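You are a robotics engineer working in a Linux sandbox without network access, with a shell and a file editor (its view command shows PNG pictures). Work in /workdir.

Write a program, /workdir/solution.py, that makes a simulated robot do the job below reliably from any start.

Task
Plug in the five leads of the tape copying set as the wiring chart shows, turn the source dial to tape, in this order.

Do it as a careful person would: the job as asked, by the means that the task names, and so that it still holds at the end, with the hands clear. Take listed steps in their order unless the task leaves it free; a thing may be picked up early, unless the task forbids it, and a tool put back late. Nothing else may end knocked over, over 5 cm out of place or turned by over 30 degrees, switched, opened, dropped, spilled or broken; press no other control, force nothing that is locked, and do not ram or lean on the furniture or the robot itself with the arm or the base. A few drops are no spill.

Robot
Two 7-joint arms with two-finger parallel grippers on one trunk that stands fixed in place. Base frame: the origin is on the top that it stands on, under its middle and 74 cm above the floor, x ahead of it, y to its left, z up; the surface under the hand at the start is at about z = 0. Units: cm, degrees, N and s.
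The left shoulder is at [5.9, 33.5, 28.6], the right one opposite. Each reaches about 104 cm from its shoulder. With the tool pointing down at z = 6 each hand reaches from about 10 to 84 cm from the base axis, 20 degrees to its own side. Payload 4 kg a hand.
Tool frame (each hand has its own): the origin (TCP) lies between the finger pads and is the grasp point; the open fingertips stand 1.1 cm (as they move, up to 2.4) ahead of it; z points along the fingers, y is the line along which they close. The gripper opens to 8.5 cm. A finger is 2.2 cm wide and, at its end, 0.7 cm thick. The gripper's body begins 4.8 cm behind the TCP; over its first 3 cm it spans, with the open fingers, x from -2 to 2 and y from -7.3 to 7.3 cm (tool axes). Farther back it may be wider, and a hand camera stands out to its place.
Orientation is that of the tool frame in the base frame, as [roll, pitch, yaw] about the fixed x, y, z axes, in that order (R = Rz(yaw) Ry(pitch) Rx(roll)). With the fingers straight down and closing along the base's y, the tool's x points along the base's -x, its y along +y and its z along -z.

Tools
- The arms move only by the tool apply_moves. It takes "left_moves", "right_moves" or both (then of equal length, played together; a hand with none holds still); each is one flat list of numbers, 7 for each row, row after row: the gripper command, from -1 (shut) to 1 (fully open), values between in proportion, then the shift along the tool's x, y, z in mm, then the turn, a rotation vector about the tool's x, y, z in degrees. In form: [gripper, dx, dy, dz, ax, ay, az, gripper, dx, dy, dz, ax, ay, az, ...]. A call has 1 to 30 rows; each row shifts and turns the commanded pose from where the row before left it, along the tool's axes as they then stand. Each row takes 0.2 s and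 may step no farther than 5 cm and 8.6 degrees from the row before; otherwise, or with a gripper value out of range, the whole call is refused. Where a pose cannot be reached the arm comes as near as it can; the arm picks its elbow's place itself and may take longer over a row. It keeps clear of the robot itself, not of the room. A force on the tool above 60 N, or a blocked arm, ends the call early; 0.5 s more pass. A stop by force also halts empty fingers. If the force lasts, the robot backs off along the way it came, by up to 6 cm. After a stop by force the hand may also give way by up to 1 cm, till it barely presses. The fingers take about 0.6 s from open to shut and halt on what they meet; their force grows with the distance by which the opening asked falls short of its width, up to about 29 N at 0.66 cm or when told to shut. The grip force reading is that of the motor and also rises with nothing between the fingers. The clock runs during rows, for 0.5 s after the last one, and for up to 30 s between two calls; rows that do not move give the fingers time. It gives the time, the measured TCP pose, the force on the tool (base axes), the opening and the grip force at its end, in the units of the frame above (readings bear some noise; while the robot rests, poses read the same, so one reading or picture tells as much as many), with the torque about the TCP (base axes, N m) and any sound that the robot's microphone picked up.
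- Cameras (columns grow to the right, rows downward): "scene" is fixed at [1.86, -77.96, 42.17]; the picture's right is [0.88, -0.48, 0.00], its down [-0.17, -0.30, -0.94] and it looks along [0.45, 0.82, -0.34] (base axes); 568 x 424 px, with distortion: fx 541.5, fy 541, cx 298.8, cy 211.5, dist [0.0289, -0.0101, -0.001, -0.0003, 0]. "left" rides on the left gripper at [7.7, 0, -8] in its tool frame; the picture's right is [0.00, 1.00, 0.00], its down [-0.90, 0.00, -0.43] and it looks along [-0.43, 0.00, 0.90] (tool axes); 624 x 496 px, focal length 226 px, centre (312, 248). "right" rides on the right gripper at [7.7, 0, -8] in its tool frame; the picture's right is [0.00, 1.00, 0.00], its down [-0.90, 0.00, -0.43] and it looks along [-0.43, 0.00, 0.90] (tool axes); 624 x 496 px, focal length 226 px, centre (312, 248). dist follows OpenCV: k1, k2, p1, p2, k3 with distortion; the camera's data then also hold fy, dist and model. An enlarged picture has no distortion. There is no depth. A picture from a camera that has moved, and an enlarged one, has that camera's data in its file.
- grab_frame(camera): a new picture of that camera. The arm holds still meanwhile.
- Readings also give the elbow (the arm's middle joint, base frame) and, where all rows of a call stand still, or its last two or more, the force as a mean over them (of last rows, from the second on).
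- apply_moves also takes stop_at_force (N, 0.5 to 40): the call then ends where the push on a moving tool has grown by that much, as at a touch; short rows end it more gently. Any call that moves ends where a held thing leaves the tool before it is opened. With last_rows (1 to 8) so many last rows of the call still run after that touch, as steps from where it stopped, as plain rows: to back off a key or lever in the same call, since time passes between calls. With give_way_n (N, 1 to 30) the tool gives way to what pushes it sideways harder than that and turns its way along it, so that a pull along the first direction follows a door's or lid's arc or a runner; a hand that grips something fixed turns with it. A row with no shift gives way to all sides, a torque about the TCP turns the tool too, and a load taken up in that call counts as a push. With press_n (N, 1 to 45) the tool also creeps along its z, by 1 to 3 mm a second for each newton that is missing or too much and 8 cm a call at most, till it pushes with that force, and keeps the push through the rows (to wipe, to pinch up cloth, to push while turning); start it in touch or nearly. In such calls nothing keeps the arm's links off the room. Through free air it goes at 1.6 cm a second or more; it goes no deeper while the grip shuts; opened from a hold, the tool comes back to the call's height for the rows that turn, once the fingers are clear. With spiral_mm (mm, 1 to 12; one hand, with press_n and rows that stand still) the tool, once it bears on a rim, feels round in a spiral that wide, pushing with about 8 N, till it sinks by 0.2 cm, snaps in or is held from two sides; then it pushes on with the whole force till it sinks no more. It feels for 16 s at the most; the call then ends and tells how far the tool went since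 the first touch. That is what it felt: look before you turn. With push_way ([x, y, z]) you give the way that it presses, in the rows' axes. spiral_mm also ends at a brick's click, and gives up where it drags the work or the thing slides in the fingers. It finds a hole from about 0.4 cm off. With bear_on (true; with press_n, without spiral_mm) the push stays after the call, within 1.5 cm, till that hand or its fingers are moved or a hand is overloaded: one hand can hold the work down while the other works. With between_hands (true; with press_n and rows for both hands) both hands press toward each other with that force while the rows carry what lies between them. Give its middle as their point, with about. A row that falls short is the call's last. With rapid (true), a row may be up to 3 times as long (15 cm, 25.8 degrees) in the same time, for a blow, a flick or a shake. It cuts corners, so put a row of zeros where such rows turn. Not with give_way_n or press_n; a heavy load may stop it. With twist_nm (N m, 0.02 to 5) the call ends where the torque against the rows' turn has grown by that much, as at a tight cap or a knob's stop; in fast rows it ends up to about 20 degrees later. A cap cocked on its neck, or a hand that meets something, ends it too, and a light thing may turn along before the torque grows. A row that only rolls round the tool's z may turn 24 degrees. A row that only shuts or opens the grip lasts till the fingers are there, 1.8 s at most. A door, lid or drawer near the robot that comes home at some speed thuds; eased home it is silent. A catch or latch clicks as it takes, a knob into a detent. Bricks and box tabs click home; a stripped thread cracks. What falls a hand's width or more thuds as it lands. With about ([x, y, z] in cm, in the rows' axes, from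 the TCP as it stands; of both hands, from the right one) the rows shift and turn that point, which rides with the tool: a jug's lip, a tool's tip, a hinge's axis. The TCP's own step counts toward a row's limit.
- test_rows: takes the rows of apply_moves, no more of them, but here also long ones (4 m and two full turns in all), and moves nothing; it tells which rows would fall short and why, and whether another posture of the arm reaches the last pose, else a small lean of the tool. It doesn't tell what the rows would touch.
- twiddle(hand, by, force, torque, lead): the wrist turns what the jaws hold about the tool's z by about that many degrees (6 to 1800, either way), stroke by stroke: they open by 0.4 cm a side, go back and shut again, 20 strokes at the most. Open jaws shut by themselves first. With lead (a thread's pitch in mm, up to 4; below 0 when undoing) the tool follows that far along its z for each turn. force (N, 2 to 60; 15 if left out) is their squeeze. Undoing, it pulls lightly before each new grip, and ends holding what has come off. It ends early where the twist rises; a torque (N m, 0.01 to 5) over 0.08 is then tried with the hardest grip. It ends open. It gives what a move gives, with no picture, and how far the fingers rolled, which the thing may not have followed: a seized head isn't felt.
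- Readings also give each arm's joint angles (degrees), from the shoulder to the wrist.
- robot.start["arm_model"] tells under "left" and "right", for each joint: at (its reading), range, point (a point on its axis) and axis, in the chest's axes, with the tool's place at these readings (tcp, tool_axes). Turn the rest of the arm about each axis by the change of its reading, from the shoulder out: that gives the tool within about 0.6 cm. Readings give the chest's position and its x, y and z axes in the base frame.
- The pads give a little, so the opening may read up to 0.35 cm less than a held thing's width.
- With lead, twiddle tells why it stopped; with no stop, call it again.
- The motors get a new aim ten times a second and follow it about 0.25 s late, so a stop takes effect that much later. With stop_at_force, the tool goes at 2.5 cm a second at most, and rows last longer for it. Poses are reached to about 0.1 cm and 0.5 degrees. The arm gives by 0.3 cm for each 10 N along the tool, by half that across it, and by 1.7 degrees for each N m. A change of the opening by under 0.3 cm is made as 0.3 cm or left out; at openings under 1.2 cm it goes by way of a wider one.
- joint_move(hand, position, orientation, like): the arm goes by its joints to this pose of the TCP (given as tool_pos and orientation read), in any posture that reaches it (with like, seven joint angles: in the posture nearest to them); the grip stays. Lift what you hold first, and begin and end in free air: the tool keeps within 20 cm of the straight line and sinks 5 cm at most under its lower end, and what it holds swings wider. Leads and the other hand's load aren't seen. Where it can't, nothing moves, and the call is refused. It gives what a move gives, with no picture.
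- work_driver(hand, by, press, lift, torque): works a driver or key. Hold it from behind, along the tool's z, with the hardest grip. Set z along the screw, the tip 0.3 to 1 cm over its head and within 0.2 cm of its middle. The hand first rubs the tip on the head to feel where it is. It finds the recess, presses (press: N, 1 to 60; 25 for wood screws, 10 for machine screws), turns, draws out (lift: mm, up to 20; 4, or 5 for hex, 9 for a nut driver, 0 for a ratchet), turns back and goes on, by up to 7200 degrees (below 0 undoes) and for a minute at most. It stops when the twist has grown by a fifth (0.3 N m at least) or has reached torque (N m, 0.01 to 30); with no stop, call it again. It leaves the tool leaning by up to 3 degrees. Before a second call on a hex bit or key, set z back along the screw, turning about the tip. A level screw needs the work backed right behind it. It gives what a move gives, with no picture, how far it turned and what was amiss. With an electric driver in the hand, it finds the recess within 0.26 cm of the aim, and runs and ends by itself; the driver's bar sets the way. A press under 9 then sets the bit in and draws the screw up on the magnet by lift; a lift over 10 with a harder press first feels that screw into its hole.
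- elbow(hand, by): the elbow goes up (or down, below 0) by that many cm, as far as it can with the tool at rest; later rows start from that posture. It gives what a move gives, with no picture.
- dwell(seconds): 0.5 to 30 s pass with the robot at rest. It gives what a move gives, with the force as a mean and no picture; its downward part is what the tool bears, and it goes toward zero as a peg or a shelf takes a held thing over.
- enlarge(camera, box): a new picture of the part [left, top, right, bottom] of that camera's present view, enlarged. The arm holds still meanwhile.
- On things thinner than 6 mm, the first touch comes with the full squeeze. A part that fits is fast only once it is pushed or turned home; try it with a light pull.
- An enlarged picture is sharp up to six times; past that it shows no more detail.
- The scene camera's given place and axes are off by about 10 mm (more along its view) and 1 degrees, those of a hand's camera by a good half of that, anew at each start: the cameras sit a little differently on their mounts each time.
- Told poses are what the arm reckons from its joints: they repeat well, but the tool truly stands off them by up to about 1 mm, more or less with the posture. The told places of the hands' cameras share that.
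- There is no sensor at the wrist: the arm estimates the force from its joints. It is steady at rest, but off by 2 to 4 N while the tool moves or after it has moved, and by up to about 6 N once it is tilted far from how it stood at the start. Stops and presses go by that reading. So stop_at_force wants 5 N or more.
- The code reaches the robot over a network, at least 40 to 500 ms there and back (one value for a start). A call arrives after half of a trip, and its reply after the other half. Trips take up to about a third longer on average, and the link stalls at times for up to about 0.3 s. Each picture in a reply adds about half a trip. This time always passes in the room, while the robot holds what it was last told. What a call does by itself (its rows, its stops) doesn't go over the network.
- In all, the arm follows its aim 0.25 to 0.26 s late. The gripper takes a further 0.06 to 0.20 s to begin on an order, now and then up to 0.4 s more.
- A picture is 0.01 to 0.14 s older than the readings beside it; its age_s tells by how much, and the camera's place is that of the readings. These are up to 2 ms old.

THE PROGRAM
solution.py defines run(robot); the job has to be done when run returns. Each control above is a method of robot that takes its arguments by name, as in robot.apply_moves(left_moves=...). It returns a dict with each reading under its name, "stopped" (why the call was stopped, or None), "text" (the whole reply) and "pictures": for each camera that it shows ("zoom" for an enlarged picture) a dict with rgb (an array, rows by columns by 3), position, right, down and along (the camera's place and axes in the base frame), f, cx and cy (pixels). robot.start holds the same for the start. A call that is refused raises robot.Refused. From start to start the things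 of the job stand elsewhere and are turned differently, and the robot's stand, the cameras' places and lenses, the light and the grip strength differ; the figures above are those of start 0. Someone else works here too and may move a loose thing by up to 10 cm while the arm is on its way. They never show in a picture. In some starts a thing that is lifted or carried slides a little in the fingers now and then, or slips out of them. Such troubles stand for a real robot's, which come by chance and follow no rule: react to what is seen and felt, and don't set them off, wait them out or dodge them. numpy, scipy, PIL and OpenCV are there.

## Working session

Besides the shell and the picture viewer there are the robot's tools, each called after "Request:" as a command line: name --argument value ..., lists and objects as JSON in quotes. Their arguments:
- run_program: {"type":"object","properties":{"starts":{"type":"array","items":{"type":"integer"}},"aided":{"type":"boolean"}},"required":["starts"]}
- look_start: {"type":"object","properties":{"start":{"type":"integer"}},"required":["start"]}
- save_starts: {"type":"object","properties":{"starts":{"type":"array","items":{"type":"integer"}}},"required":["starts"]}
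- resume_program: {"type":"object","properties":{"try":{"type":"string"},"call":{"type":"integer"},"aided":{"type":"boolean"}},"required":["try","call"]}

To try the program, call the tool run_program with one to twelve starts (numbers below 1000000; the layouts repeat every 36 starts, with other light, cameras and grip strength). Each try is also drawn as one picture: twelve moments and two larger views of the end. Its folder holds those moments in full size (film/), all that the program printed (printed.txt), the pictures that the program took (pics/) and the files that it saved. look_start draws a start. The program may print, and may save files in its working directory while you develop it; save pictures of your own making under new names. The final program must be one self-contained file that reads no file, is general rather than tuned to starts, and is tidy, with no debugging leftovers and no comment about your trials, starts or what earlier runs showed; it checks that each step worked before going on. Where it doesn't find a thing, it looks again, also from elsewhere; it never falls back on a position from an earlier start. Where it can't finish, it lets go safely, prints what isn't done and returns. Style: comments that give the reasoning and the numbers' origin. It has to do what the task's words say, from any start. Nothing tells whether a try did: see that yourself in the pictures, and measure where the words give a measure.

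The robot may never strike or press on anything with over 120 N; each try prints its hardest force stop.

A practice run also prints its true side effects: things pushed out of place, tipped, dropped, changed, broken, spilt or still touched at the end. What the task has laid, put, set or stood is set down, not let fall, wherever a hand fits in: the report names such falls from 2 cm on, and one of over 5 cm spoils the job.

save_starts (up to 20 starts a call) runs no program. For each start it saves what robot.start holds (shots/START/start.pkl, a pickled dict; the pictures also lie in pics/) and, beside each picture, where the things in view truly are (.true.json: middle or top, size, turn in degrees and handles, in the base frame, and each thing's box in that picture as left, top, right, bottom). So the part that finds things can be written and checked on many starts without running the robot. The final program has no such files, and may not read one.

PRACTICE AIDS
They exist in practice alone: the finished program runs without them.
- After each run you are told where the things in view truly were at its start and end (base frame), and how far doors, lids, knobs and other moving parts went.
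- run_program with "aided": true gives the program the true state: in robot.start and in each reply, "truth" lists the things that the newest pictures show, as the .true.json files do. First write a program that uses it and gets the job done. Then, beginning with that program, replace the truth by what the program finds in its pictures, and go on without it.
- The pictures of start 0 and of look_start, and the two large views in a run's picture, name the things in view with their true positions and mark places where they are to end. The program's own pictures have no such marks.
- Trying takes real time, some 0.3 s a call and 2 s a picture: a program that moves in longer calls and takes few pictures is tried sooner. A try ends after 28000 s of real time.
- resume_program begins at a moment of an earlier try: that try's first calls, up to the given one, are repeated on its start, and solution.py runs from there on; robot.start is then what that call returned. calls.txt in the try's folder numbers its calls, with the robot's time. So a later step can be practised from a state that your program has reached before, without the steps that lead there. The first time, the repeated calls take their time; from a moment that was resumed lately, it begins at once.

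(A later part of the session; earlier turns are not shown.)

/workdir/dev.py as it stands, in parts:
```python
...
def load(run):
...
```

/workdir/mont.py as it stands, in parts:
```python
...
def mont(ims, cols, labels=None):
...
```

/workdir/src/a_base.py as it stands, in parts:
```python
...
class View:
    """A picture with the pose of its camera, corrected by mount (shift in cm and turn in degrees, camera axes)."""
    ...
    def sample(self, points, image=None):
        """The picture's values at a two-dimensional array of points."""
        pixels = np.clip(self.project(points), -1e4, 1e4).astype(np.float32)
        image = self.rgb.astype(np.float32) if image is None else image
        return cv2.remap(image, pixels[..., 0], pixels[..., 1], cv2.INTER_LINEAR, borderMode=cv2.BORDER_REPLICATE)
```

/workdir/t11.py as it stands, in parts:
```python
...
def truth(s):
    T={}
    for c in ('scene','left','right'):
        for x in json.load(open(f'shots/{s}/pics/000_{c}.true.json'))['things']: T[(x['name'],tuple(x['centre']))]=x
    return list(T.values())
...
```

```bash
cd /workdir && ls && wc -l src/* && cat src/a_base.py src/b_arm.py
```

```text
dev.py
devs.pkl
exp2.py
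explib.py
mont.py
mounts.pkl
pics
runs
shots
solution.py
src
start0
t1.py
t10.py
t11.py
t2.py
t3.py
t4.py
t5.py
t6.py
t7.py
t8.py
t9.py
v
vis.py
   64 src/a_base.py
  119 src/b_arm.py
   50 src/c_calib.py
  147 src/d_devices.py
  132 src/e_leads.py
   18 src/rec.py
   22 src/x_collect.py
  552 total
import itertools
from dataclasses import dataclass

import cv2
import numpy as np
from scipy.optimize import least_squares
from scipy.spatial.transform import Rotation

UP = np.array([0.0, 0.0, 1.0])


class Trouble(Exception):
    """A step did not come out as planned."""


def heading(yaw):
    """The level unit vector that points yaw degrees left of straight ahead."""
    return np.array([np.cos(np.radians(yaw)), np.sin(np.radians(yaw)), 0.0])


def wrapped(angle):
    return (angle + 180.0) % 360.0 - 180.0


def turned(degrees):
    """The rotation matrix of a rotation vector."""
    return Rotation.from_rotvec(degrees, degrees=True).as_matrix()


def tool_axes(yaw, tilt=0.0, roll=0.0):
    """The tool with its fingers down, leaning forward by tilt, its camera behind it as seen along yaw."""
    return turned([0, 0, yaw]) @ turned([roll, 0, 0]) @ turned([0, -tilt, 0]) @ np.diag([-1.0, 1.0, -1.0])


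class View:
    """A picture with the pose of its camera, corrected by mount (shift in cm and turn in degrees, camera axes)."""

    def __init__(self, picture, mount):
        self.picture = picture
        self.rgb = np.ascontiguousarray(picture["rgb"], dtype=np.uint8)
        told = Rotation.from_matrix(np.stack([picture[k] for k in ("right", "down", "along")], 1)).as_matrix()
        self.eye = np.asarray(picture["position"], float) + told @ mount[:3]
        self.axes = told @ turned(mount[3:])
        self.f = picture["f"]
        self.centre = np.array([picture["cx"], picture["cy"]]) - 0.5  # OpenCV counts from a pixel's middle

    def project(self, points):
        local = (np.asarray(points, float) - self.eye) @ self.axes
        return local[..., :2] / np.maximum(local[..., 2:], 1e-3) * self.f + self.centre

    def rays(self, pixels):
        flat = (np.asarray(pixels, float) - self.centre) / self.f
        rays = np.concatenate([flat, np.ones_like(flat[..., :1])], -1) @ self.axes.T
        return rays / np.linalg.norm(rays, axis=-1, keepdims=True)

    def sees(self, points, margin=2):
        pixels = self.project(points)
        return np.all((pixels > margin) & (pixels < np.array(self.rgb.shape[1::-1]) - 1 - margin), axis=-1)

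    def sample(self, points, image=None):
        """The picture's values at a two-dimensional array of points."""
        pixels = np.clip(self.project(points), -1e4, 1e4).astype(np.float32)
        image = self.rgb.astype(np.float32) if image is None else image
        return cv2.remap(image, pixels[..., 0], pixels[..., 1], cv2.INTER_LINEAR, borderMode=cv2.BORDER_REPLICATE)


# ---------------------------------------------------------------- the arms

FULL_GAP = 8.52
WRIST = 31.0  # from the TCP back to the wrist's joint, from the arm's model
CAMERA_AT = np.array([7.7, 0.0, -8.05])  # the hand camera's nominal place and axes in the tool frame
CAMERA_AXES = np.array([[0.0, 1.0, 0.0], [-0.9031, 0.0, -0.4294], [-0.4294, 0.0, 0.9031]]).T
PICTURE = np.array([624.0, 496.0])
FOCAL = 226.3


class Arm:
    """One arm with its gripper and camera. Poses are a TCP position and the tool's axes as columns."""

    def __init__(self, robot, name, readings):
        self.robot, self.name, self.readings = robot, name, readings
        self.side = 1 if name == "left" else -1
        self.shoulder = np.array([6.0, 33.0 * self.side, 28.6])
        self.opening = FULL_GAP
        self.mount = np.zeros(6)
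        self.parked = False

    def read(self, what):
        return self.readings[f"{self.name}_{what}"]

    @property
    def place(self):
        return np.array(self.read("tool_pos"), float)

    @property
    def axes(self):
        return Rotation.from_euler("xyz", self.read("orientation"), degrees=True).as_matrix()

    def call(self, control, **arguments):
        try:
            reply = getattr(self.robot, control)(**arguments)
        except self.robot.Refused as refusal:
            raise Trouble(f"{control} was refused: {refusal}") from None
        self.readings.update(reply)
        return reply

    def rows(self, poses, step=4.0, turn=8.0, least=1):
        """Rows along straight lines from the measured pose through the given poses."""
        place, axes = self.place, self.axes
        rows = []
        for goal, goal_axes in poses:
            shift = np.asarray(goal, float) - place
            spin = Rotation.from_matrix(axes.T @ goal_axes).as_rotvec(degrees=True)
            count = max(least, int(np.ceil(max(np.linalg.norm(shift) / step, np.linalg.norm(spin) / turn))))
            for _ in range(count):
                rows.append([self.opening / FULL_GAP * 2 - 1, *(axes.T @ shift * 10 / count), *(spin / count)])
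                axes = axes @ turned(spin / count)
            place = place + shift
        return rows

    def play(self, rows, **options):
        self.parked = False
        for first in range(0, len(rows), 30):
            moves = [float(value) for row in rows[first:first + 30] for value in row]
            reply = self.call("apply_moves", **{f"{self.name}_moves": moves}, **options)
            if reply["stopped"]:
                break
        return reply

    def move(self, *poses, step=4.0, least=1, **options):
        """Go through the poses; it is trouble if the last one is not reached."""
        reply = self.play(self.rows(poses, step, least=least), **options)
        miss = np.linalg.norm(self.place - poses[-1][0])
        if reply["stopped"] or miss > 0.6:
            raise Trouble(f"the {self.name} hand ended {miss:.1f} cm off its goal ({reply['stopped'] or 'out of reach'})")

    def set_opening(self, opening):
        self.opening = opening
        return self.play([[opening / FULL_GAP * 2 - 1, 0, 0, 0, 0, 0, 0]] * 2)

    def stretch(self, place, axes):
        """The wrist's distance from the shoulder, the angle by which it lies inward, and about where joint 7 is."""
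        reach = np.asarray(place) - WRIST * axes[:, 2] - self.shoulder
        inward = np.degrees(np.arctan2(-self.side * reach[1], reach[0]))
        yaw = np.degrees(np.arctan2(-axes[0, 1], axes[1, 1]))
        return np.linalg.norm(reach), inward, 165.0 - inward - self.side * yaw

    def jump(self, place, axes):
        """Go by the joints to a pose high in free air, into the posture with the elbow up and outward."""
        _, inward, roll = self.stretch(place, axes)
        like = [inward - 30, 30, -45, 100, 25, 60, min(roll, 160) if roll < 200 else roll - 360]
        self.parked = False
        reply = self.call("joint_move", hand=self.name, position=[float(v) for v in place], like=[float(v) for v in like],
                          orientation=Rotation.from_matrix(axes).as_euler("xyz", degrees=True).tolist())
        if reply["stopped"]:
            raise Trouble(reply["stopped"])

    def park(self):
        """Stand out to the own side, where the other arm can work the whole row."""
        if not self.parked:
            self.jump([32, 60 * self.side, 28], tool_axes(75 * self.side))
            self.parked = True

    def camera_pose(self, place, axes):
        """Where the camera is, and its axes, with the tool in this pose."""
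        told = axes @ CAMERA_AXES
        return place + axes @ CAMERA_AT + told @ self.mount[:3], told @ turned(self.mount[3:])

    def tool_seen(self, view):
        """The tool's pose by a picture's camera data, which are steadier than the tool's own readings."""
        axes = view.axes @ turned(self.mount[3:]).T @ CAMERA_AXES.T
        return view.eye - self.camera_pose(np.zeros(3), axes)[0], axes

    def look(self, at=None, zoom=1.0):
        """A picture, or an enlarged part of it about a point."""
        if at is None:
            return View(self.robot.grab_frame(camera=self.name)["pictures"][self.name], self.mount)
        eye, axes = self.camera_pose(self.place, self.axes)
        local = (np.asarray(at) - eye) @ axes
        half = PICTURE / 2 / zoom
        middle = np.clip(PICTURE / 2 + FOCAL * local[:2] / max(local[2], 1.0), half, PICTURE - half)
        box = [int(round(v)) for v in (*(middle - half), *(middle + half))]
        return View(self.robot.enlarge(camera=self.name, box=box)["pictures"]["zoom"], self.mount)
```

```bash
cd /workdir && cat src/c_calib.py src/d_devices.py
```

```text
# ---------------------------------------------------------------- how each hand camera really sits

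def soft(residuals, scale):
    """Residuals in units of scale, flattened as by a Cauchy loss so that stray ones count little."""
    return np.sign(residuals) * np.sqrt(np.log1p((residuals / scale) ** 2))


def matched_features(views):
    """Rows of (view, other view, pixel, other pixel) for printed details that two views share."""
    sift = cv2.SIFT_create(1200, contrastThreshold=0.03, enable_precise_upscale=True)
    found = [sift.detectAndCompute(cv2.cvtColor(view.rgb, cv2.COLOR_RGB2GRAY), None) for view in views]
    rows = []
    for i, j in itertools.combinations(range(len(views)), 2):
        if min(len(found[i][0]), len(found[j][0])) < 2:
            continue
        pairs = [a for a, b in cv2.BFMatcher().knnMatch(found[i][1], found[j][1], k=2) if a.distance < 0.7 * b.distance]
        for pair in pairs:
            one, other = found[i][0][pair.queryIdx].pt, found[j][0][pair.trainIdx].pt
            a, b = views[i].rays(one), views[j].rays(other)
            depths = np.linalg.lstsq(np.stack([a, -b], 1), views[j].eye - views[i].eye, rcond=None)[0]
            here, there = views[i].eye + a * depths[0], views[j].eye + b * depths[1]
            # The gripper stays put in the picture, and the rays to a true detail pass within the mount's error.
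            if np.hypot(one[0] - other[0], one[1] - other[1]) > 6 and depths.min() > 12 and depths.max() < 70 \
                    and np.linalg.norm(here - there) < 3 and here[2] > -3:
                rows.append((i, j, *one, *other))
    return np.array(rows).reshape(-1, 6)


def fit_mount(views):
    """The camera's offset from its told pose: the one with which the rays to each detail meet. None if unsure."""
    matches = matched_features(views)
    if len(matches) < 150:
        return None
    first, second = matches[:, 0].astype(int), matches[:, 1].astype(int)

    def misses(mount):
        fitted = [View(view.picture, mount) for view in views]
        eyes, a, b = np.array([view.eye for view in fitted]), np.zeros((len(first), 3)), np.zeros((len(first), 3))
        for index, view in enumerate(fitted):
            a[first == index] = view.rays(matches[first == index, 2:4])
            b[second == index] = view.rays(matches[second == index, 4:6])
        across_a, across_b = np.cross(eyes[second] - eyes[first], a), np.cross(eyes[second] - eyes[first], b)
        return FOCAL * (across_a * b).sum(1) / np.sqrt((across_a ** 2 + across_b ** 2).sum(1))

    mount = np.zeros(6)
    for pixels in (3.0, 1.0, 0.4):
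        mount = least_squares(misses, mount, loss="cauchy", f_scale=pixels).x
    return mount if np.median(abs(misses(mount))) < 0.7 else None


# ---------------------------------------------------------------- the devices and their sockets

SOCKET_Z = 3.6
RING = 0.93  # radius of a round socket's coloured ring
FRAME = (1.22, 0.85)  # half width and half height of a data socket's blue frame


@dataclass
class Device:
    """A box with sockets in its front. Its pose is the middle of the front, at the sockets' height, and its yaw."""
    name: str
    size: tuple  # width, depth, height
    sockets: dict  # label: (cm left of the middle, the log ratio of its red, green and blue to the front's)
    front: np.ndarray = None
    yaw: float = 0.0

    def socket(self, label):
        return self.front + self.sockets[label][0] * heading(self.yaw + 90)

    def corners(self):
        width, depth, height = self.size
        return np.array([self.front + heading(self.yaw) * x + heading(self.yaw + 90) * y + UP * (z - SOCKET_Z)
                         for x in (0, depth) for y in (-width / 2, width / 2) for z in (0, height)])


def copying_set():
    """The five devices from left to right; sizes and colours are as measured in calibrated pictures."""
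    return {device.name: device for device in (
        Device("battery pack", (7.0, 11.0, 7.0), {"9V OUT": (0.0, (1.0, 0.85, 0.1))}),
        Device("cassette player", (21.0, 11.0, 7.0), {
            "9V IN": (7.9, (0.15, 0.02, -0.6)), "REC L": (3.9, (0.24, 0.25, 0.24)), "REC R": (0.4, (-0.05, -0.75, -0.9)),
            "PLAY L": (-4.1, (0.24, 0.25, 0.24)), "PLAY R": (-7.9, (-0.05, -0.75, -0.9))}),
        Device("audio converter", (20.0, 11.0, 7.0), {
            "IN L": (7.6, (1.0, 0.95, 0.8)), "IN R": (4.0, (0.68, -0.08, -0.3)), "MIC": (0.2, (0.9, 0.62, 0.6)),
            "DATA": (-3.7, (0.03, 0.18, 0.4)), "SPKR": (-7.6, (0.13, 0.48, 0.0))}),
        Device("disk drive", (6.0, 11.0, 10.0), {"DATA": (0.0, (-0.23, -0.03, 0.3))}),
        Device("small speaker", (9.0, 11.0, 14.0), {"IN": (0.0, (-0.7, -0.37, -0.66))}))}


def outline(label, count=40):
    """Points (left, up) round a socket's ring or frame, with their outward normals."""
    if label != "DATA":
        angles = np.linspace(0, 2 * np.pi, count, endpoint=False)
        normals = np.stack([np.cos(angles), np.sin(angles)], 1)
        return normals * RING, normals
    normals = np.repeat([[0, 1], [0, -1], [1, 0], [-1, 0]], count // 4, axis=0)
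    along = np.tile(np.linspace(-0.75, 0.75, count // 4), 4)[:, None] * abs(normals[:, ::-1])
    return (normals + along) * FRAME, normals.astype(float)


def on_front(flat, yaw):
    return flat[..., :1] * heading(yaw + 90) + flat[..., 1:] * UP


def log_colours(view):
    return np.log(cv2.GaussianBlur(view.rgb.astype(np.float32), (0, 0), 0.7) + 4)


def socket_likeness(views, label, contrast, places, yaw):
    """For a grid of places, how well the step in colour all round a socket's outline shows there, up to 1."""
    contrast = np.array(contrast, np.float32)
    edge, normals = outline(label, 12)
    scores = []
    for view, image in views:
        score = 0
        for point, normal in zip(edge, normals):
            step = view.sample(places + on_front(point - 0.24 * normal, yaw), image) \
                - view.sample(places + on_front(point + 0.24 * normal, yaw), image)
            share = step @ contrast / (contrast @ contrast)
            stray = np.linalg.norm(step - share[..., None] * contrast, axis=-1) / np.linalg.norm(contrast)
            score = score + np.clip(np.minimum(share, 2.5 - share), -0.3, 0.9) / 0.9 - np.minimum(stray, 0.5)
        scores.append(np.where(view.sees(places), score / len(edge), 0))
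    # A finger or a cord may hide the socket in some of the views.
    return np.sort(scores, axis=0)[len(views) // 2:].mean(0)


def find_device(views, device, x_range, y_range):
    """The best (likeness, front, yaw) for a device whose front's middle lies in the given ranges."""
    cell, half = 0.2, max(abs(offset) for offset, _ in device.sockets.values())
    margin = np.array([round(half * 0.45 / cell), round(half / cell)]) + 1
    xs = np.arange(x_range[0] - margin[0] * cell, x_range[1] + margin[0] * cell, cell)
    ys = np.arange(y_range[0] - margin[1] * cell, y_range[1] + margin[1] * cell, cell)
    places = np.stack([*np.meshgrid(xs, ys, indexing="ij"), np.full((len(xs), len(ys)), SOCKET_Z)], -1)
    views = [(view, log_colours(view)) for view in views]
    maps = {label: socket_likeness(views, label, contrast, places, device.yaw)
            for label, (_, contrast) in device.sockets.items()}
    inner = np.s_[margin[0]:-margin[0], margin[1]:-margin[1]]
    best = (-1.0, None, None)
    for yaw in np.arange(-25.0, 26.0) if half else [device.yaw]:
        shifts = {label: np.round(offset * heading(yaw + 90)[:2] / cell).astype(int)
                  for label, (offset, _) in device.sockets.items()}
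        total = np.mean([np.roll(maps[label], -shift, (0, 1)) for label, shift in shifts.items()], axis=0)[inner]
        at = np.unravel_index(total.argmax(), total.shape)
        if total[at] > best[0]:
            best = (float(total[at]), places[inner][at], float(yaw))
    return best


def edge_offsets(view, points, normals, span):
    """Where along each normal, within span, the colour inside an outline gives way to the colour outside."""
    steps = np.linspace(-span, span, 41)
    profile = view.sample(points[:, None] + normals[:, None] * steps[:, None])
    contrast = np.median(profile[:, :10], axis=(0, 1)) - np.median(profile[:, -10:], axis=(0, 1))
    level = cv2.GaussianBlur(profile @ contrast / (contrast @ contrast + 1e-6), (0, 0), sigmaX=1.5, sigmaY=0.01)
    fall = -np.gradient(level, axis=1)
    near_peak = abs(np.arange(len(steps)) - fall.argmax(1)[:, None]) < 8
    weight = np.clip(fall - fall.max(1, keepdims=True) / 2, 0, None) * near_peak + 1e-12
    return weight @ steps / weight.sum(1)


def fit_socket(views, label, centre, yaw):
    """Fit a socket's outline to its edges in the views: (centre, yaw, the share of the edge that fits)."""
    edge, normals = outline(label)

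    def misses(pose, rays):
        ahead, left = heading(pose[3]), heading(pose[3] + 90)
        terms = []
        for view, ray in zip(views, rays):
            hits = view.eye + ray * (((pose[:3] - view.eye) @ ahead) / (ray @ ahead))[:, None] - pose[:3]
            flat = np.stack([hits @ left, hits[:, 2]], 1)
            terms.append(((flat - edge) * normals).sum(1) if label == "DATA" else np.linalg.norm(flat, axis=1) - RING)
        return np.concatenate(terms) - pose[4]  # blur makes an outline look a little larger or smaller

    pose = np.array([*centre, yaw, 0.0])
    for span, scale in ((0.45, 0.1), (0.35, 0.04), (0.25, 0.02), (0.2, 0.02)):
        points, outward = pose[:3] + on_front(edge, pose[3]), on_front(normals, pose[3])
        rays = [view.rays(view.project(points + outward * edge_offsets(view, points, outward, span)[:, None]))
                for view in views]
        pose = least_squares(lambda p: np.r_[soft(misses(p, rays), scale), (p[2] - SOCKET_Z) / 0.1, p[4] / 0.03], pose).x
    return pose[:3], float(pose[3]), float(np.mean(abs(misses(pose, rays)) < 0.05))


def find_row(views, devices):
    """Place all devices: the converter has the surest pattern, the others stand side by side with it."""
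    names = list(devices)
    scores = {}
    for index, neighbour in ((2, None), (1, 2), (0, 1), (3, 2), (4, 3)):
        device = devices[names[index]]
        y_range = (-40.0, 30.0)
        if neighbour is not None:
            beside = devices[names[neighbour]]
            gaps = (device.size[0] + beside.size[0]) / 2 + np.array([-3.0, 18.0])
            y_range = sorted(beside.front[1] + gaps * (neighbour - index))
        scores[device.name], device.front, device.yaw = find_device(views, device, (30.0, 56.0), y_range)
    return scores
```

```bash
cd /workdir && cat src/e_leads.py src/x_collect.py src/rec.py dev.py t11.py mont.py
```

```text
# ---------------------------------------------------------------- the leads on the table

BODY = 2.6  # length of a plug's body; its strain relief adds RELIEF behind
RELIEF = 1.1


@dataclass
class Lead:
    colour: str
    ends: tuple  # the (device, socket) pairs that the wiring chart joins with it
    tint: tuple  # log(red / green) and log(blue / green) of its plastic, less those of the table's wood
    width: float = 1.2  # of a plug's body
    height: float = 1.2
    pin: float = 1.4  # length of the metal part


LEADS = (
    Lead("red", (("cassette player", "PLAY R"), ("audio converter", "IN R")), (0.68, 0.25)),
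    Lead("yellow", (("battery pack", "9V OUT"), ("cassette player", "9V IN")), (0.0, -0.56), pin=0.9),
    Lead("white", (("cassette player", "PLAY L"), ("audio converter", "IN L")), (-0.16, 0.30)),
    Lead("blue", (("audio converter", "DATA"), ("disk drive", "DATA")), (-0.53, 0.82), 1.7, 1.0, 0.9),
    Lead("green", (("audio converter", "SPKR"), ("small speaker", "IN")), (-0.73, -0.10)))


@dataclass
class Plug:
    """A loose plug: the middle of its body's front and the way that it points."""
    lead: Lead
    front: np.ndarray
    yaw: float
    likeness: float = 0.0

    def at(self, ahead, left=0.0):
        return self.front + np.asarray(ahead)[..., None] * heading(self.yaw) + np.asarray(left)[..., None] * heading(self.yaw + 90)


def patch(ahead, left, cell=0.1):
    """The (ahead, left) pairs of a rectangle's points."""
    axes = [np.linspace(*span, max(2, round((span[1] - span[0]) / cell) + 1)) for span in (ahead, left)]
    return np.stack(np.meshgrid(*axes, indexing="ij"), -1).reshape(-1, 2)


class TableMap:
    """The table from above, at the height of a lying plug's axis, with each cell's share of each lead's colour."""

    def __init__(self, views, x_range, y_range, cell, hidden=()):
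        self.cell, self.origin = cell, np.array([x_range[0], y_range[0]])
        grid = np.meshgrid(np.arange(*x_range, cell), np.arange(*y_range, cell), indexing="ij")
        points = np.stack([*grid, np.full_like(grid[0], 0.6)], -1)
        self.rgb, nearest = np.zeros(points.shape, np.uint8), np.full(points.shape[:2], np.inf)
        self.open = np.zeros(points.shape[:2], bool)
        self.share = {lead.colour: np.zeros(points.shape[:2], np.float32) for lead in LEADS}
        for view in views:
            seen = view.sees(points)
            shapes = np.zeros(view.rgb.shape[:2], np.uint8)
            for corners in hidden:
                cv2.fillConvexPoly(shapes, cv2.convexHull(view.project(corners).clip(-2e4, 2e4).astype(np.int32)), 1)
            table = seen & (view.sample(points, shapes) == 0)
            off_middle = np.linalg.norm(view.project(points) - view.project(points[seen].mean(0)), axis=-1) if seen.any() else np.inf
            better = table & (off_middle < nearest)
            if not better.any():
                continue
            rgb = view.sample(points, view.rgb)
            for colour, share in self.colour_shares(rgb, table).items():
                self.share[colour][better] = share[better]
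            self.rgb[better], nearest[better] = rgb[better], off_middle[better]
            self.open |= better

    def colour_shares(self, rgb, table):
        """Colours are taken relative to the wood nearby, which cancels the light and the camera's cast."""
        filled = np.where(table[..., None], rgb, np.median(rgb[table], axis=0)).astype(np.uint8)
        small = cv2.resize(filled, None, fx=self.cell / 0.2, fy=self.cell / 0.2, interpolation=cv2.INTER_AREA)
        wood = cv2.resize(cv2.medianBlur(small, 27), rgb.shape[1::-1])
        ratio = np.log((cv2.GaussianBlur(filled.astype(np.float32), (0, 0), 0.6) + 4) / (wood + np.float32(4)))
        tint, light = ratio[..., (0, 2)] - ratio[..., 1:2], ratio[..., 1]
        shares = {}
        for lead in LEADS:
            own = np.array(lead.tint, np.float32)
            share = tint @ own / (own @ own)
            agreement = tint @ own / (np.linalg.norm(tint, axis=-1) * np.linalg.norm(own) + 1e-6)
            shares[lead.colour] = np.clip((share - 0.2) / 0.5, 0, 1) * np.clip((agreement - 0.8) / 0.1, 0, 1)
        # White, blue and bare metal have the same tint against wood; white is the light one, blue the strong one.
        shares["white"] *= np.clip((light + 0.08) / 0.12, 0, 1) * (1 - shares["blue"])
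        shares["blue"] *= np.clip((tint[..., 1] - 0.35) / 0.15, 0, 1)
        return shares

    def value(self, image, points):
        """A map's values at points; zero outside of it."""
        cells = ((np.asarray(points)[..., :2] - self.origin) / self.cell).astype(np.float32)
        rows = cells.reshape(-1, cells.shape[-2], 2)
        return cv2.remap(image.astype(np.float32, copy=False), rows[..., 1], rows[..., 0], cv2.INTER_LINEAR).reshape(cells.shape[:-1])

    def plug_likeness(self, lead, middles, yaws):
        """How much like a plug, up to 1, the lead's colour lies about each of these middles of a body."""
        half, end = lead.width / 2, BODY / 2
        sides = np.concatenate([patch((-end, end), (half + 0.05, half + 0.35)),
                                patch((-end - RELIEF, -end - 0.1), (0.5, half + 0.2))])
        parts = ((patch((-end + 0.05, end - 0.05), (-half + 0.05, half - 0.05)), 0.7),
                 (patch((-end - RELIEF - 0.3, -end), (-0.15, 0.15)), 0.3),
                 (np.concatenate([sides, sides * (1, -1)]), -0.6),
                 (patch((end + 0.05, end + 0.9), (-half, half)), -0.4))
        cos, sin = np.cos(np.radians(yaws))[:, None], np.sin(np.radians(yaws))[:, None]
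        total = 0
        for flat, weight in parts:
            offsets = np.stack([flat[:, 0] * cos - flat[:, 1] * sin, flat[:, 0] * sin + flat[:, 1] * cos], -1)
            total = total + weight * self.value(self.share[lead.colour], middles[:, None] + offsets).mean(1)
        return total

    def plugs(self, lead, least=0.45):
        """The lead's plugs that show in the map, the clearest first."""
        thick = cv2.GaussianBlur(self.share[lead.colour], (0, 0), 0.4 / self.cell)
        found = []
        while thick.max() > 0.48 and len(found) < 6:  # a cord alone comes to 0.4
            peak = np.array(np.unravel_index(thick.argmax(), thick.shape))
            pose = np.array([*(self.origin + peak * self.cell), 0.0])
            for reach, steps, turns in ((0.9, 7, np.arange(-180, 180, 12)), (0.3, 7, np.arange(-12, 13, 3)),
                                        (0.1, 7, np.arange(-3, 3.1, 0.75))):
                shifts = np.linspace(-reach, reach, steps)
                poses = pose + np.array(list(itertools.product(shifts, shifts, turns)))
                scores = self.plug_likeness(lead, poses[:, :2], poses[:, 2])
                pose = poses[scores.argmax()]
            front = np.array([*pose[:2], lead.height / 2]) + BODY / 2 * heading(pose[2])
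            found.append(Plug(lead, front, wrapped(pose[2]), float(scores.max())))
            for centre in (peak, (pose[:2] - self.origin) / self.cell):
                cv2.circle(thick, (round(centre[1]), round(centre[0])), round(1.2 / self.cell), 0, -1)
        kept = []
        for plug in sorted(found, key=lambda plug: -plug.likeness):
            if plug.likeness > least and all(np.linalg.norm(plug.at(-BODY / 2) - other.at(-BODY / 2)) > 1.1 for other in kept):
                kept.append(plug)
        return kept
def run(robot):
    robot = Recorder(robot)
    try:
        rd = dict(robot.start)
        arms = [Arm(robot, n, rd) for n in ('left', 'right')]
        for a in arms: a.park()
        for a in arms:
            s = a.side
            a.jump([34, 0, 38], tool_axes(0))
            for y in (-24, 24): a.look([31, y, 0], 2)
            for x, y, z, yaw, tilt, roll in ((45, 0, 24, 0, -10, 0), (42, -4, 24, 75, 0, 0), (35, -16, 18, 35, 30, 0), (34, -14, 24, 0, 20, 0), (36, -4, 18, 0, 20, -25), (36, -4, 16, 0, 45, 0), (36, 10, 19, -30, 25, 0), (34, 8, 24, 0, 20, 0)):
                a.move(([x, s * y - 5, z], tool_axes(s * yaw, tilt, s * roll)))
                a.look()
            a.move(([28, 0, 14], tool_axes(0)))
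            for g in (FULL_GAP, 2.0):
                a.set_opening(g)
                a.look(a.place + a.axes[:, 2] * 2, 2.5 if g > 5 else 5)
            a.opening = FULL_GAP
            a.move(([34, 0, 28], tool_axes(0)))
            a.park()
    finally:
        robot.save()


class Recorder:
    def __init__(self, robot):
        self._robot, self.start, self.Refused, self.log = robot, robot.start, robot.Refused, []
    def __getattr__(self, name):
        f = getattr(self._robot, name)
        def call(**kw):
            try:
                r = f(**kw)
            except self.Refused as e:
                self.log.append((name, kw, str(e))); raise
            self.log.append((name, kw, dict(r)))
            return r
        return call
    def save(self):
        import pickle
        pickle.dump((dict(self.start), self.log), open('log.pkl', 'wb'))
import pickle, glob, sys, time
import numpy as np, cv2
from mont import mont
np.set_printoptions(precision=2,suppress=True,linewidth=170)
for f in sorted(glob.glob('src/[a-m]_*.py')): exec(compile(open(f).read(),f,'exec'))
def load(run):
    start,log=pickle.load(open(run+'/log.pkl','rb')); rd=dict(start); out=[]
    for i,(n,kw,r) in enumerate(log):
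        if isinstance(r,str): continue
        if n in('grab_frame','enlarge'):
            out.append(dict(i=i+1,hand=kw['camera'],zoom=n=='enlarge',pic=list(r['pictures'].values())[0],rd=dict(rd),truth=r.get('truth')))
        else: rd.update(r)
    return out
from dev import *
import json
def truth(s):
    T={}
    for c in ('scene','left','right'):
        for x in json.load(open(f'shots/{s}/pics/000_{c}.true.json'))['things']: T[(x['name'],tuple(x['centre']))]=x
    return list(T.values())
def check(tag,tm,T,tol):
    out=[];E=[]
    for lead in LEADS:
        P=tm.plugs(lead,0.3); used=set()
        for t in T:
            if t['name']!=lead.colour+' plug' or tm.value(tm.open,np.array(t['centre'])+patch((-2.6,2.6),(-1,1),1)@np.eye(3)[:2]).min()<1: continue
            c=np.array(t['centre']); d=[np.linalg.norm((p.at(lead.pin-t['size'][2]/2)-c)[:2]) for p in P]
            if not d or min(d)>tol: out.append(f'MISS {lead.colour}{c}'); continue
            k=int(np.argmin(d)); used.add(k); p=P[k]; dy=wrapped(p.yaw-t['yaw']-90)
            e=p.at(lead.pin-t['size'][2]/2)-c
            E.append((e@heading(p.yaw),e@heading(p.yaw+90),dy if abs(dy)<90 else 0,p.likeness))
            if abs(dy)>8 or p.likeness<.55: out.append(f'{lead.colour} dy{dy:.0f} l{p.likeness:.2f}')
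        out+=[f'extra {lead.colour}{p.front[:2]}{p.likeness:.2f}' for k,p in enumerate(P) if k not in used and tm.value(tm.open,p.front+patch((-5,3),(-2,2),1)@np.eye(3)[:2]).min()==1]
    if out: print(tag,*out)
    return E
if __name__=='__main__':
  M=pickle.load(open('mounts.pkl','rb')); DD=pickle.load(open('devs.pkl','rb')); E=[]
  for run in sorted(glob.glob('runs/006*')):
    L=load(run); D=copying_set()
    for n,d in D.items(): d.front,d.yaw=DD[run][n]
    for h in ('left','right'):
        P=[l for l in L if l['hand']==h]; t=time.time()
        tm=TableMap([View(P[i]['pic'],M[run,h]) for i in (0,1)],(10,52),(-52,52),.1,[d.corners() for d in D.values()])
        e=check(run[9:]+h,tm,truth(run[14:]),1); E+=e
        print(run[9:],h,len(e),np.mean(e,0),np.std(e,0),round(time.time()-t,1))
  E=[]
  for s in range(36):
    d=pickle.load(open(f'shots/{s}/start.pkl','rb')); T=truth(s); x=[t for t in T if 'dial' in t['name']][0]['pivot'][0]
    for h in ('left','right'):
        tm=TableMap([View(d['pictures'][h],np.zeros(6))],(15,x-8),(-50,50),.1)
        E+=check(f'{s}{h}',tm,T,2)
  print(len(E),np.percentile(np.array(E)[:,3],[0,1,5,50]))
import sys, cv2, numpy as np
def mont(ims, cols, labels=None):
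    h=max(i.shape[0] for i in ims); w=max(i.shape[1] for i in ims)
    rows=(len(ims)+cols-1)//cols
    M=np.zeros((rows*h,cols*w,3),np.uint8)
    for k,i in enumerate(ims):
        i=i.copy()
        if i.ndim==2: i=cv2.cvtColor(i,cv2.COLOR_GRAY2BGR)
        if labels: cv2.putText(i,str(labels[k]),(4,16),0,0.55,(0,0,255),2)
        M[k//cols*h:k//cols*h+i.shape[0],k%cols*w:k%cols*w+i.shape[1]]=i
    return M
if __name__=='__main__':
    out,cols,sc=sys.argv[1],int(sys.argv[2]),float(sys.argv[3])
    fs=sys.argv[4:]
    ims=[cv2.resize(cv2.imread(f),None,fx=sc,fy=sc,interpolation=cv2.INTER_AREA if sc<1 else cv2.INTER_CUBIC) for f in fs]
    cv2.imwrite(out,mont(ims,cols,[f.split('/')[-1][:-4] if 'shots' not in f else f.split('/')[1] for f in fs]))
```

View /workdir/start0/pics/000_scene.png

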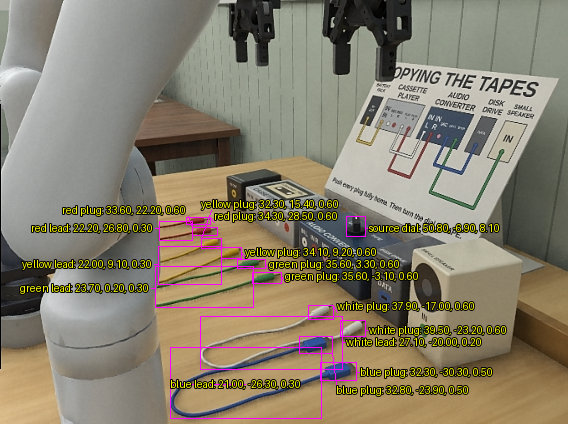

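```bash
cd /workdir && cat > t12.py <<'EOF'
import cv2, numpy as np
from mont import mont
ims=[cv2.imread(f'shots/{s}/pics/000_scene.png')[50:250,300:568] for s in range(36)]
cv2.imwrite('v/charts.png',mont(ims,6,list(range(36))))
EOF
python3 t12.py; cat shots/0/pics/000_scene.true.json | head -c 1500; ls shots/0/pics
```

```text
{"time_s": 0.0, "things": [{"name": "red lead", "centre": [22.2, 26.8, 0.3], "corners": [[31.2, 22.4, 0.6], [32.0, 28.8, 0.6], [15.0, 29.7, 0.2], [14.5, 25.7, 0.2]], "top_z": 0.6, "box": [159, 221, 192, 240]}, {"name": "red plug", "centre": [34.3, 28.5, 0.6], "size": [1.2, 1.2, 5.1], "yaw": -97.0, "tilt": 90, "foot_top_z": [0.0, 1.2], "box": [186, 217, 210, 224]}, {"name": "red plug", "centre": [33.6, 22.2, 0.6], "size": [1.2, 1.2, 5.1], "yaw": -97.0, "tilt": 90, "foot_top_z": [0.0, 1.2], "box": [192, 227, 217, 235]}, {"name": "yellow lead", "centre": [22.0, 9.1, 0.3], "corners": [[15.1, 5.4, 0.2], [32.1, 8.6, 0.6], [30.3, 14.8, 0.6], [14.3, 9.0, 0.2]], "top_z": 0.6, "box": [158, 246, 221, 284]}, {"name": "yellow plug", "centre": [32.3, 15.4, 0.6], "size": [1.2, 1.2, 4.6], "yaw": -74.0, "tilt": 90, "foot_top_z": [0.0, 1.2], "box": [201, 238, 221, 248]}, {"name": "yellow plug", "centre": [34.1, 9.2, 0.6], "size": [1.2, 1.2, 4.6], "yaw": -74.0, "tilt": 90, "foot_top_z": [0.0, 1.2], "box": [221, 247, 241, 258]}, {"name": "green lead", "centre": [23.7, 0.2, 0.3], "corners": [[16.1, -2.0, 0.2], [33.2, -3.1, 0.6], [33.2, 3.3, 0.6], [16.4, 2.7, 0.2]], "top_z": 0.6, "box": [155, 266, 253, 307]}, {"name": "green plug", "centre": [35.6, 3.3, 0.6], "size": [1.2, 1.2, 5.1], "yaw": -90.0, "tilt": 90, "foot_top_z": [0.0, 1.2], "box": [237, 259, 265, 268]}, {"name": "green plug", "centre": [35.6, -3.1, 0.6], "size": [1.2, 1.2, 5.1], "yaw": -90.0, "tilt": 90,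 "foot_top_z": [0.0, 1.2], "box":000_left.json
000_left.png
000_left.true.json
000_right.json
000_right.png
000_right.true.json
000_scene.json
000_scene.png
000_scene.true.json
```

View /workdir/v/charts.png

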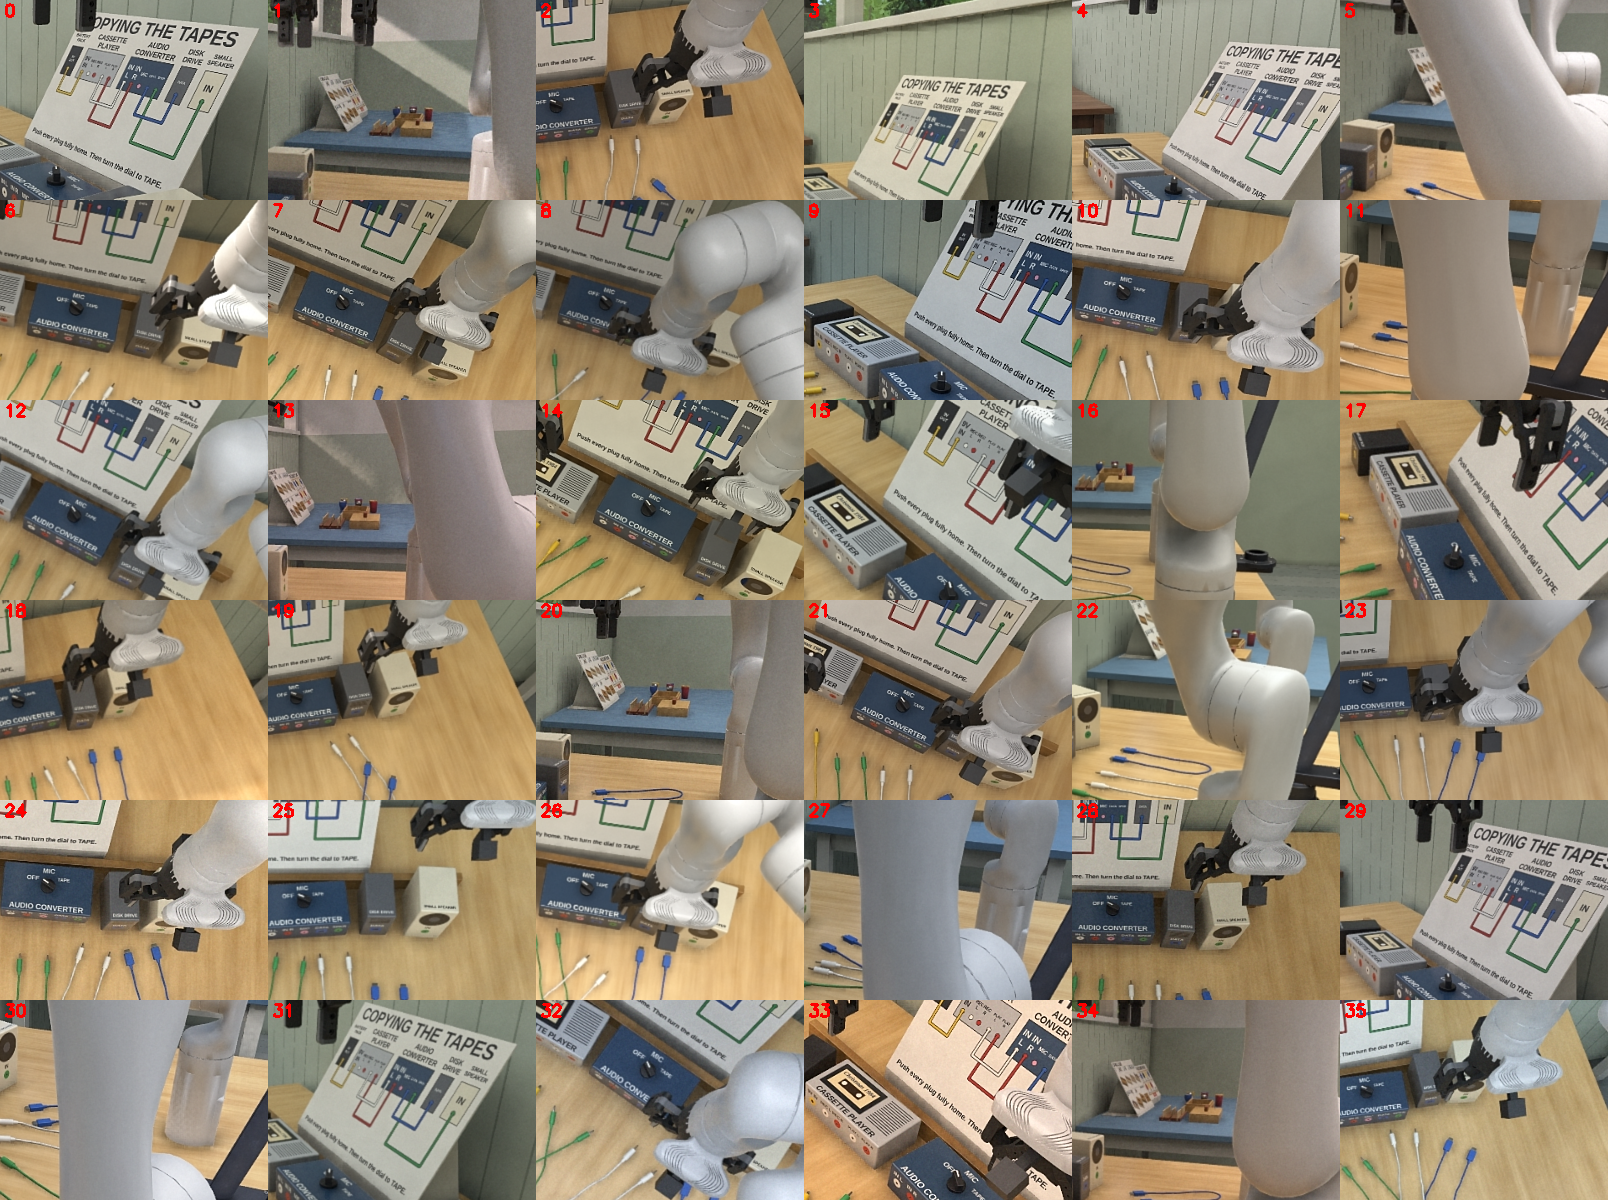

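```bash
cd /workdir && cat > t13.py <<'EOF'
from dev import *
import json
from t11 import truth
print({t['name'] for s in range(36) for t in truth(s)})
for t in truth(0):
    if 'plug' not in t['name'] and 'lead' not in t['name']: print(t)
ims=[]
for s in range(36):
    d=pickle.load(open(f'shots/{s}/start.pkl','rb'))
    V=[View(d['pictures'][h],np.zeros(6)) for h in('left','right')]
    xs=np.arange(62,5,-.3); ys=np.arange(55,-55,-.3)
    P=np.stack([*np.meshgrid(xs,ys,indexing='ij'),np.full((len(xs),len(ys)),.4)],-1)
    a,b=[v.sample(P,v.rgb) for v in V]
    mid=(V[0].eye[1]+V[1].eye[1])/2
    ims.append(np.where((P[...,1]>mid)[...,None],a,b)[...,::-1])
cv2.imwrite('v/lay.png',mont(ims,5,list(range(36))))
EOF
python3 t13.py
```

```text
{'red lead', 'blue plug', 'green plug', 'white plug', 'source dial', 'yellow lead', 'white lead', 'yellow plug', 'green lead', 'red plug', 'blue lead'}
{'name': 'source dial', 'centre': [50.8, -6.9, 8.1], 'handles': [[50.8, -6.9, 8.6]], 'moves': 'turns', 'axis': [0.0, 0.0, -1.0], 'pivot': [50.8, -6.9, 7.0], 'now': 0.0, 'shut_open': [0.0, 120.0], 'box': [385, 241, 406, 260]}
```

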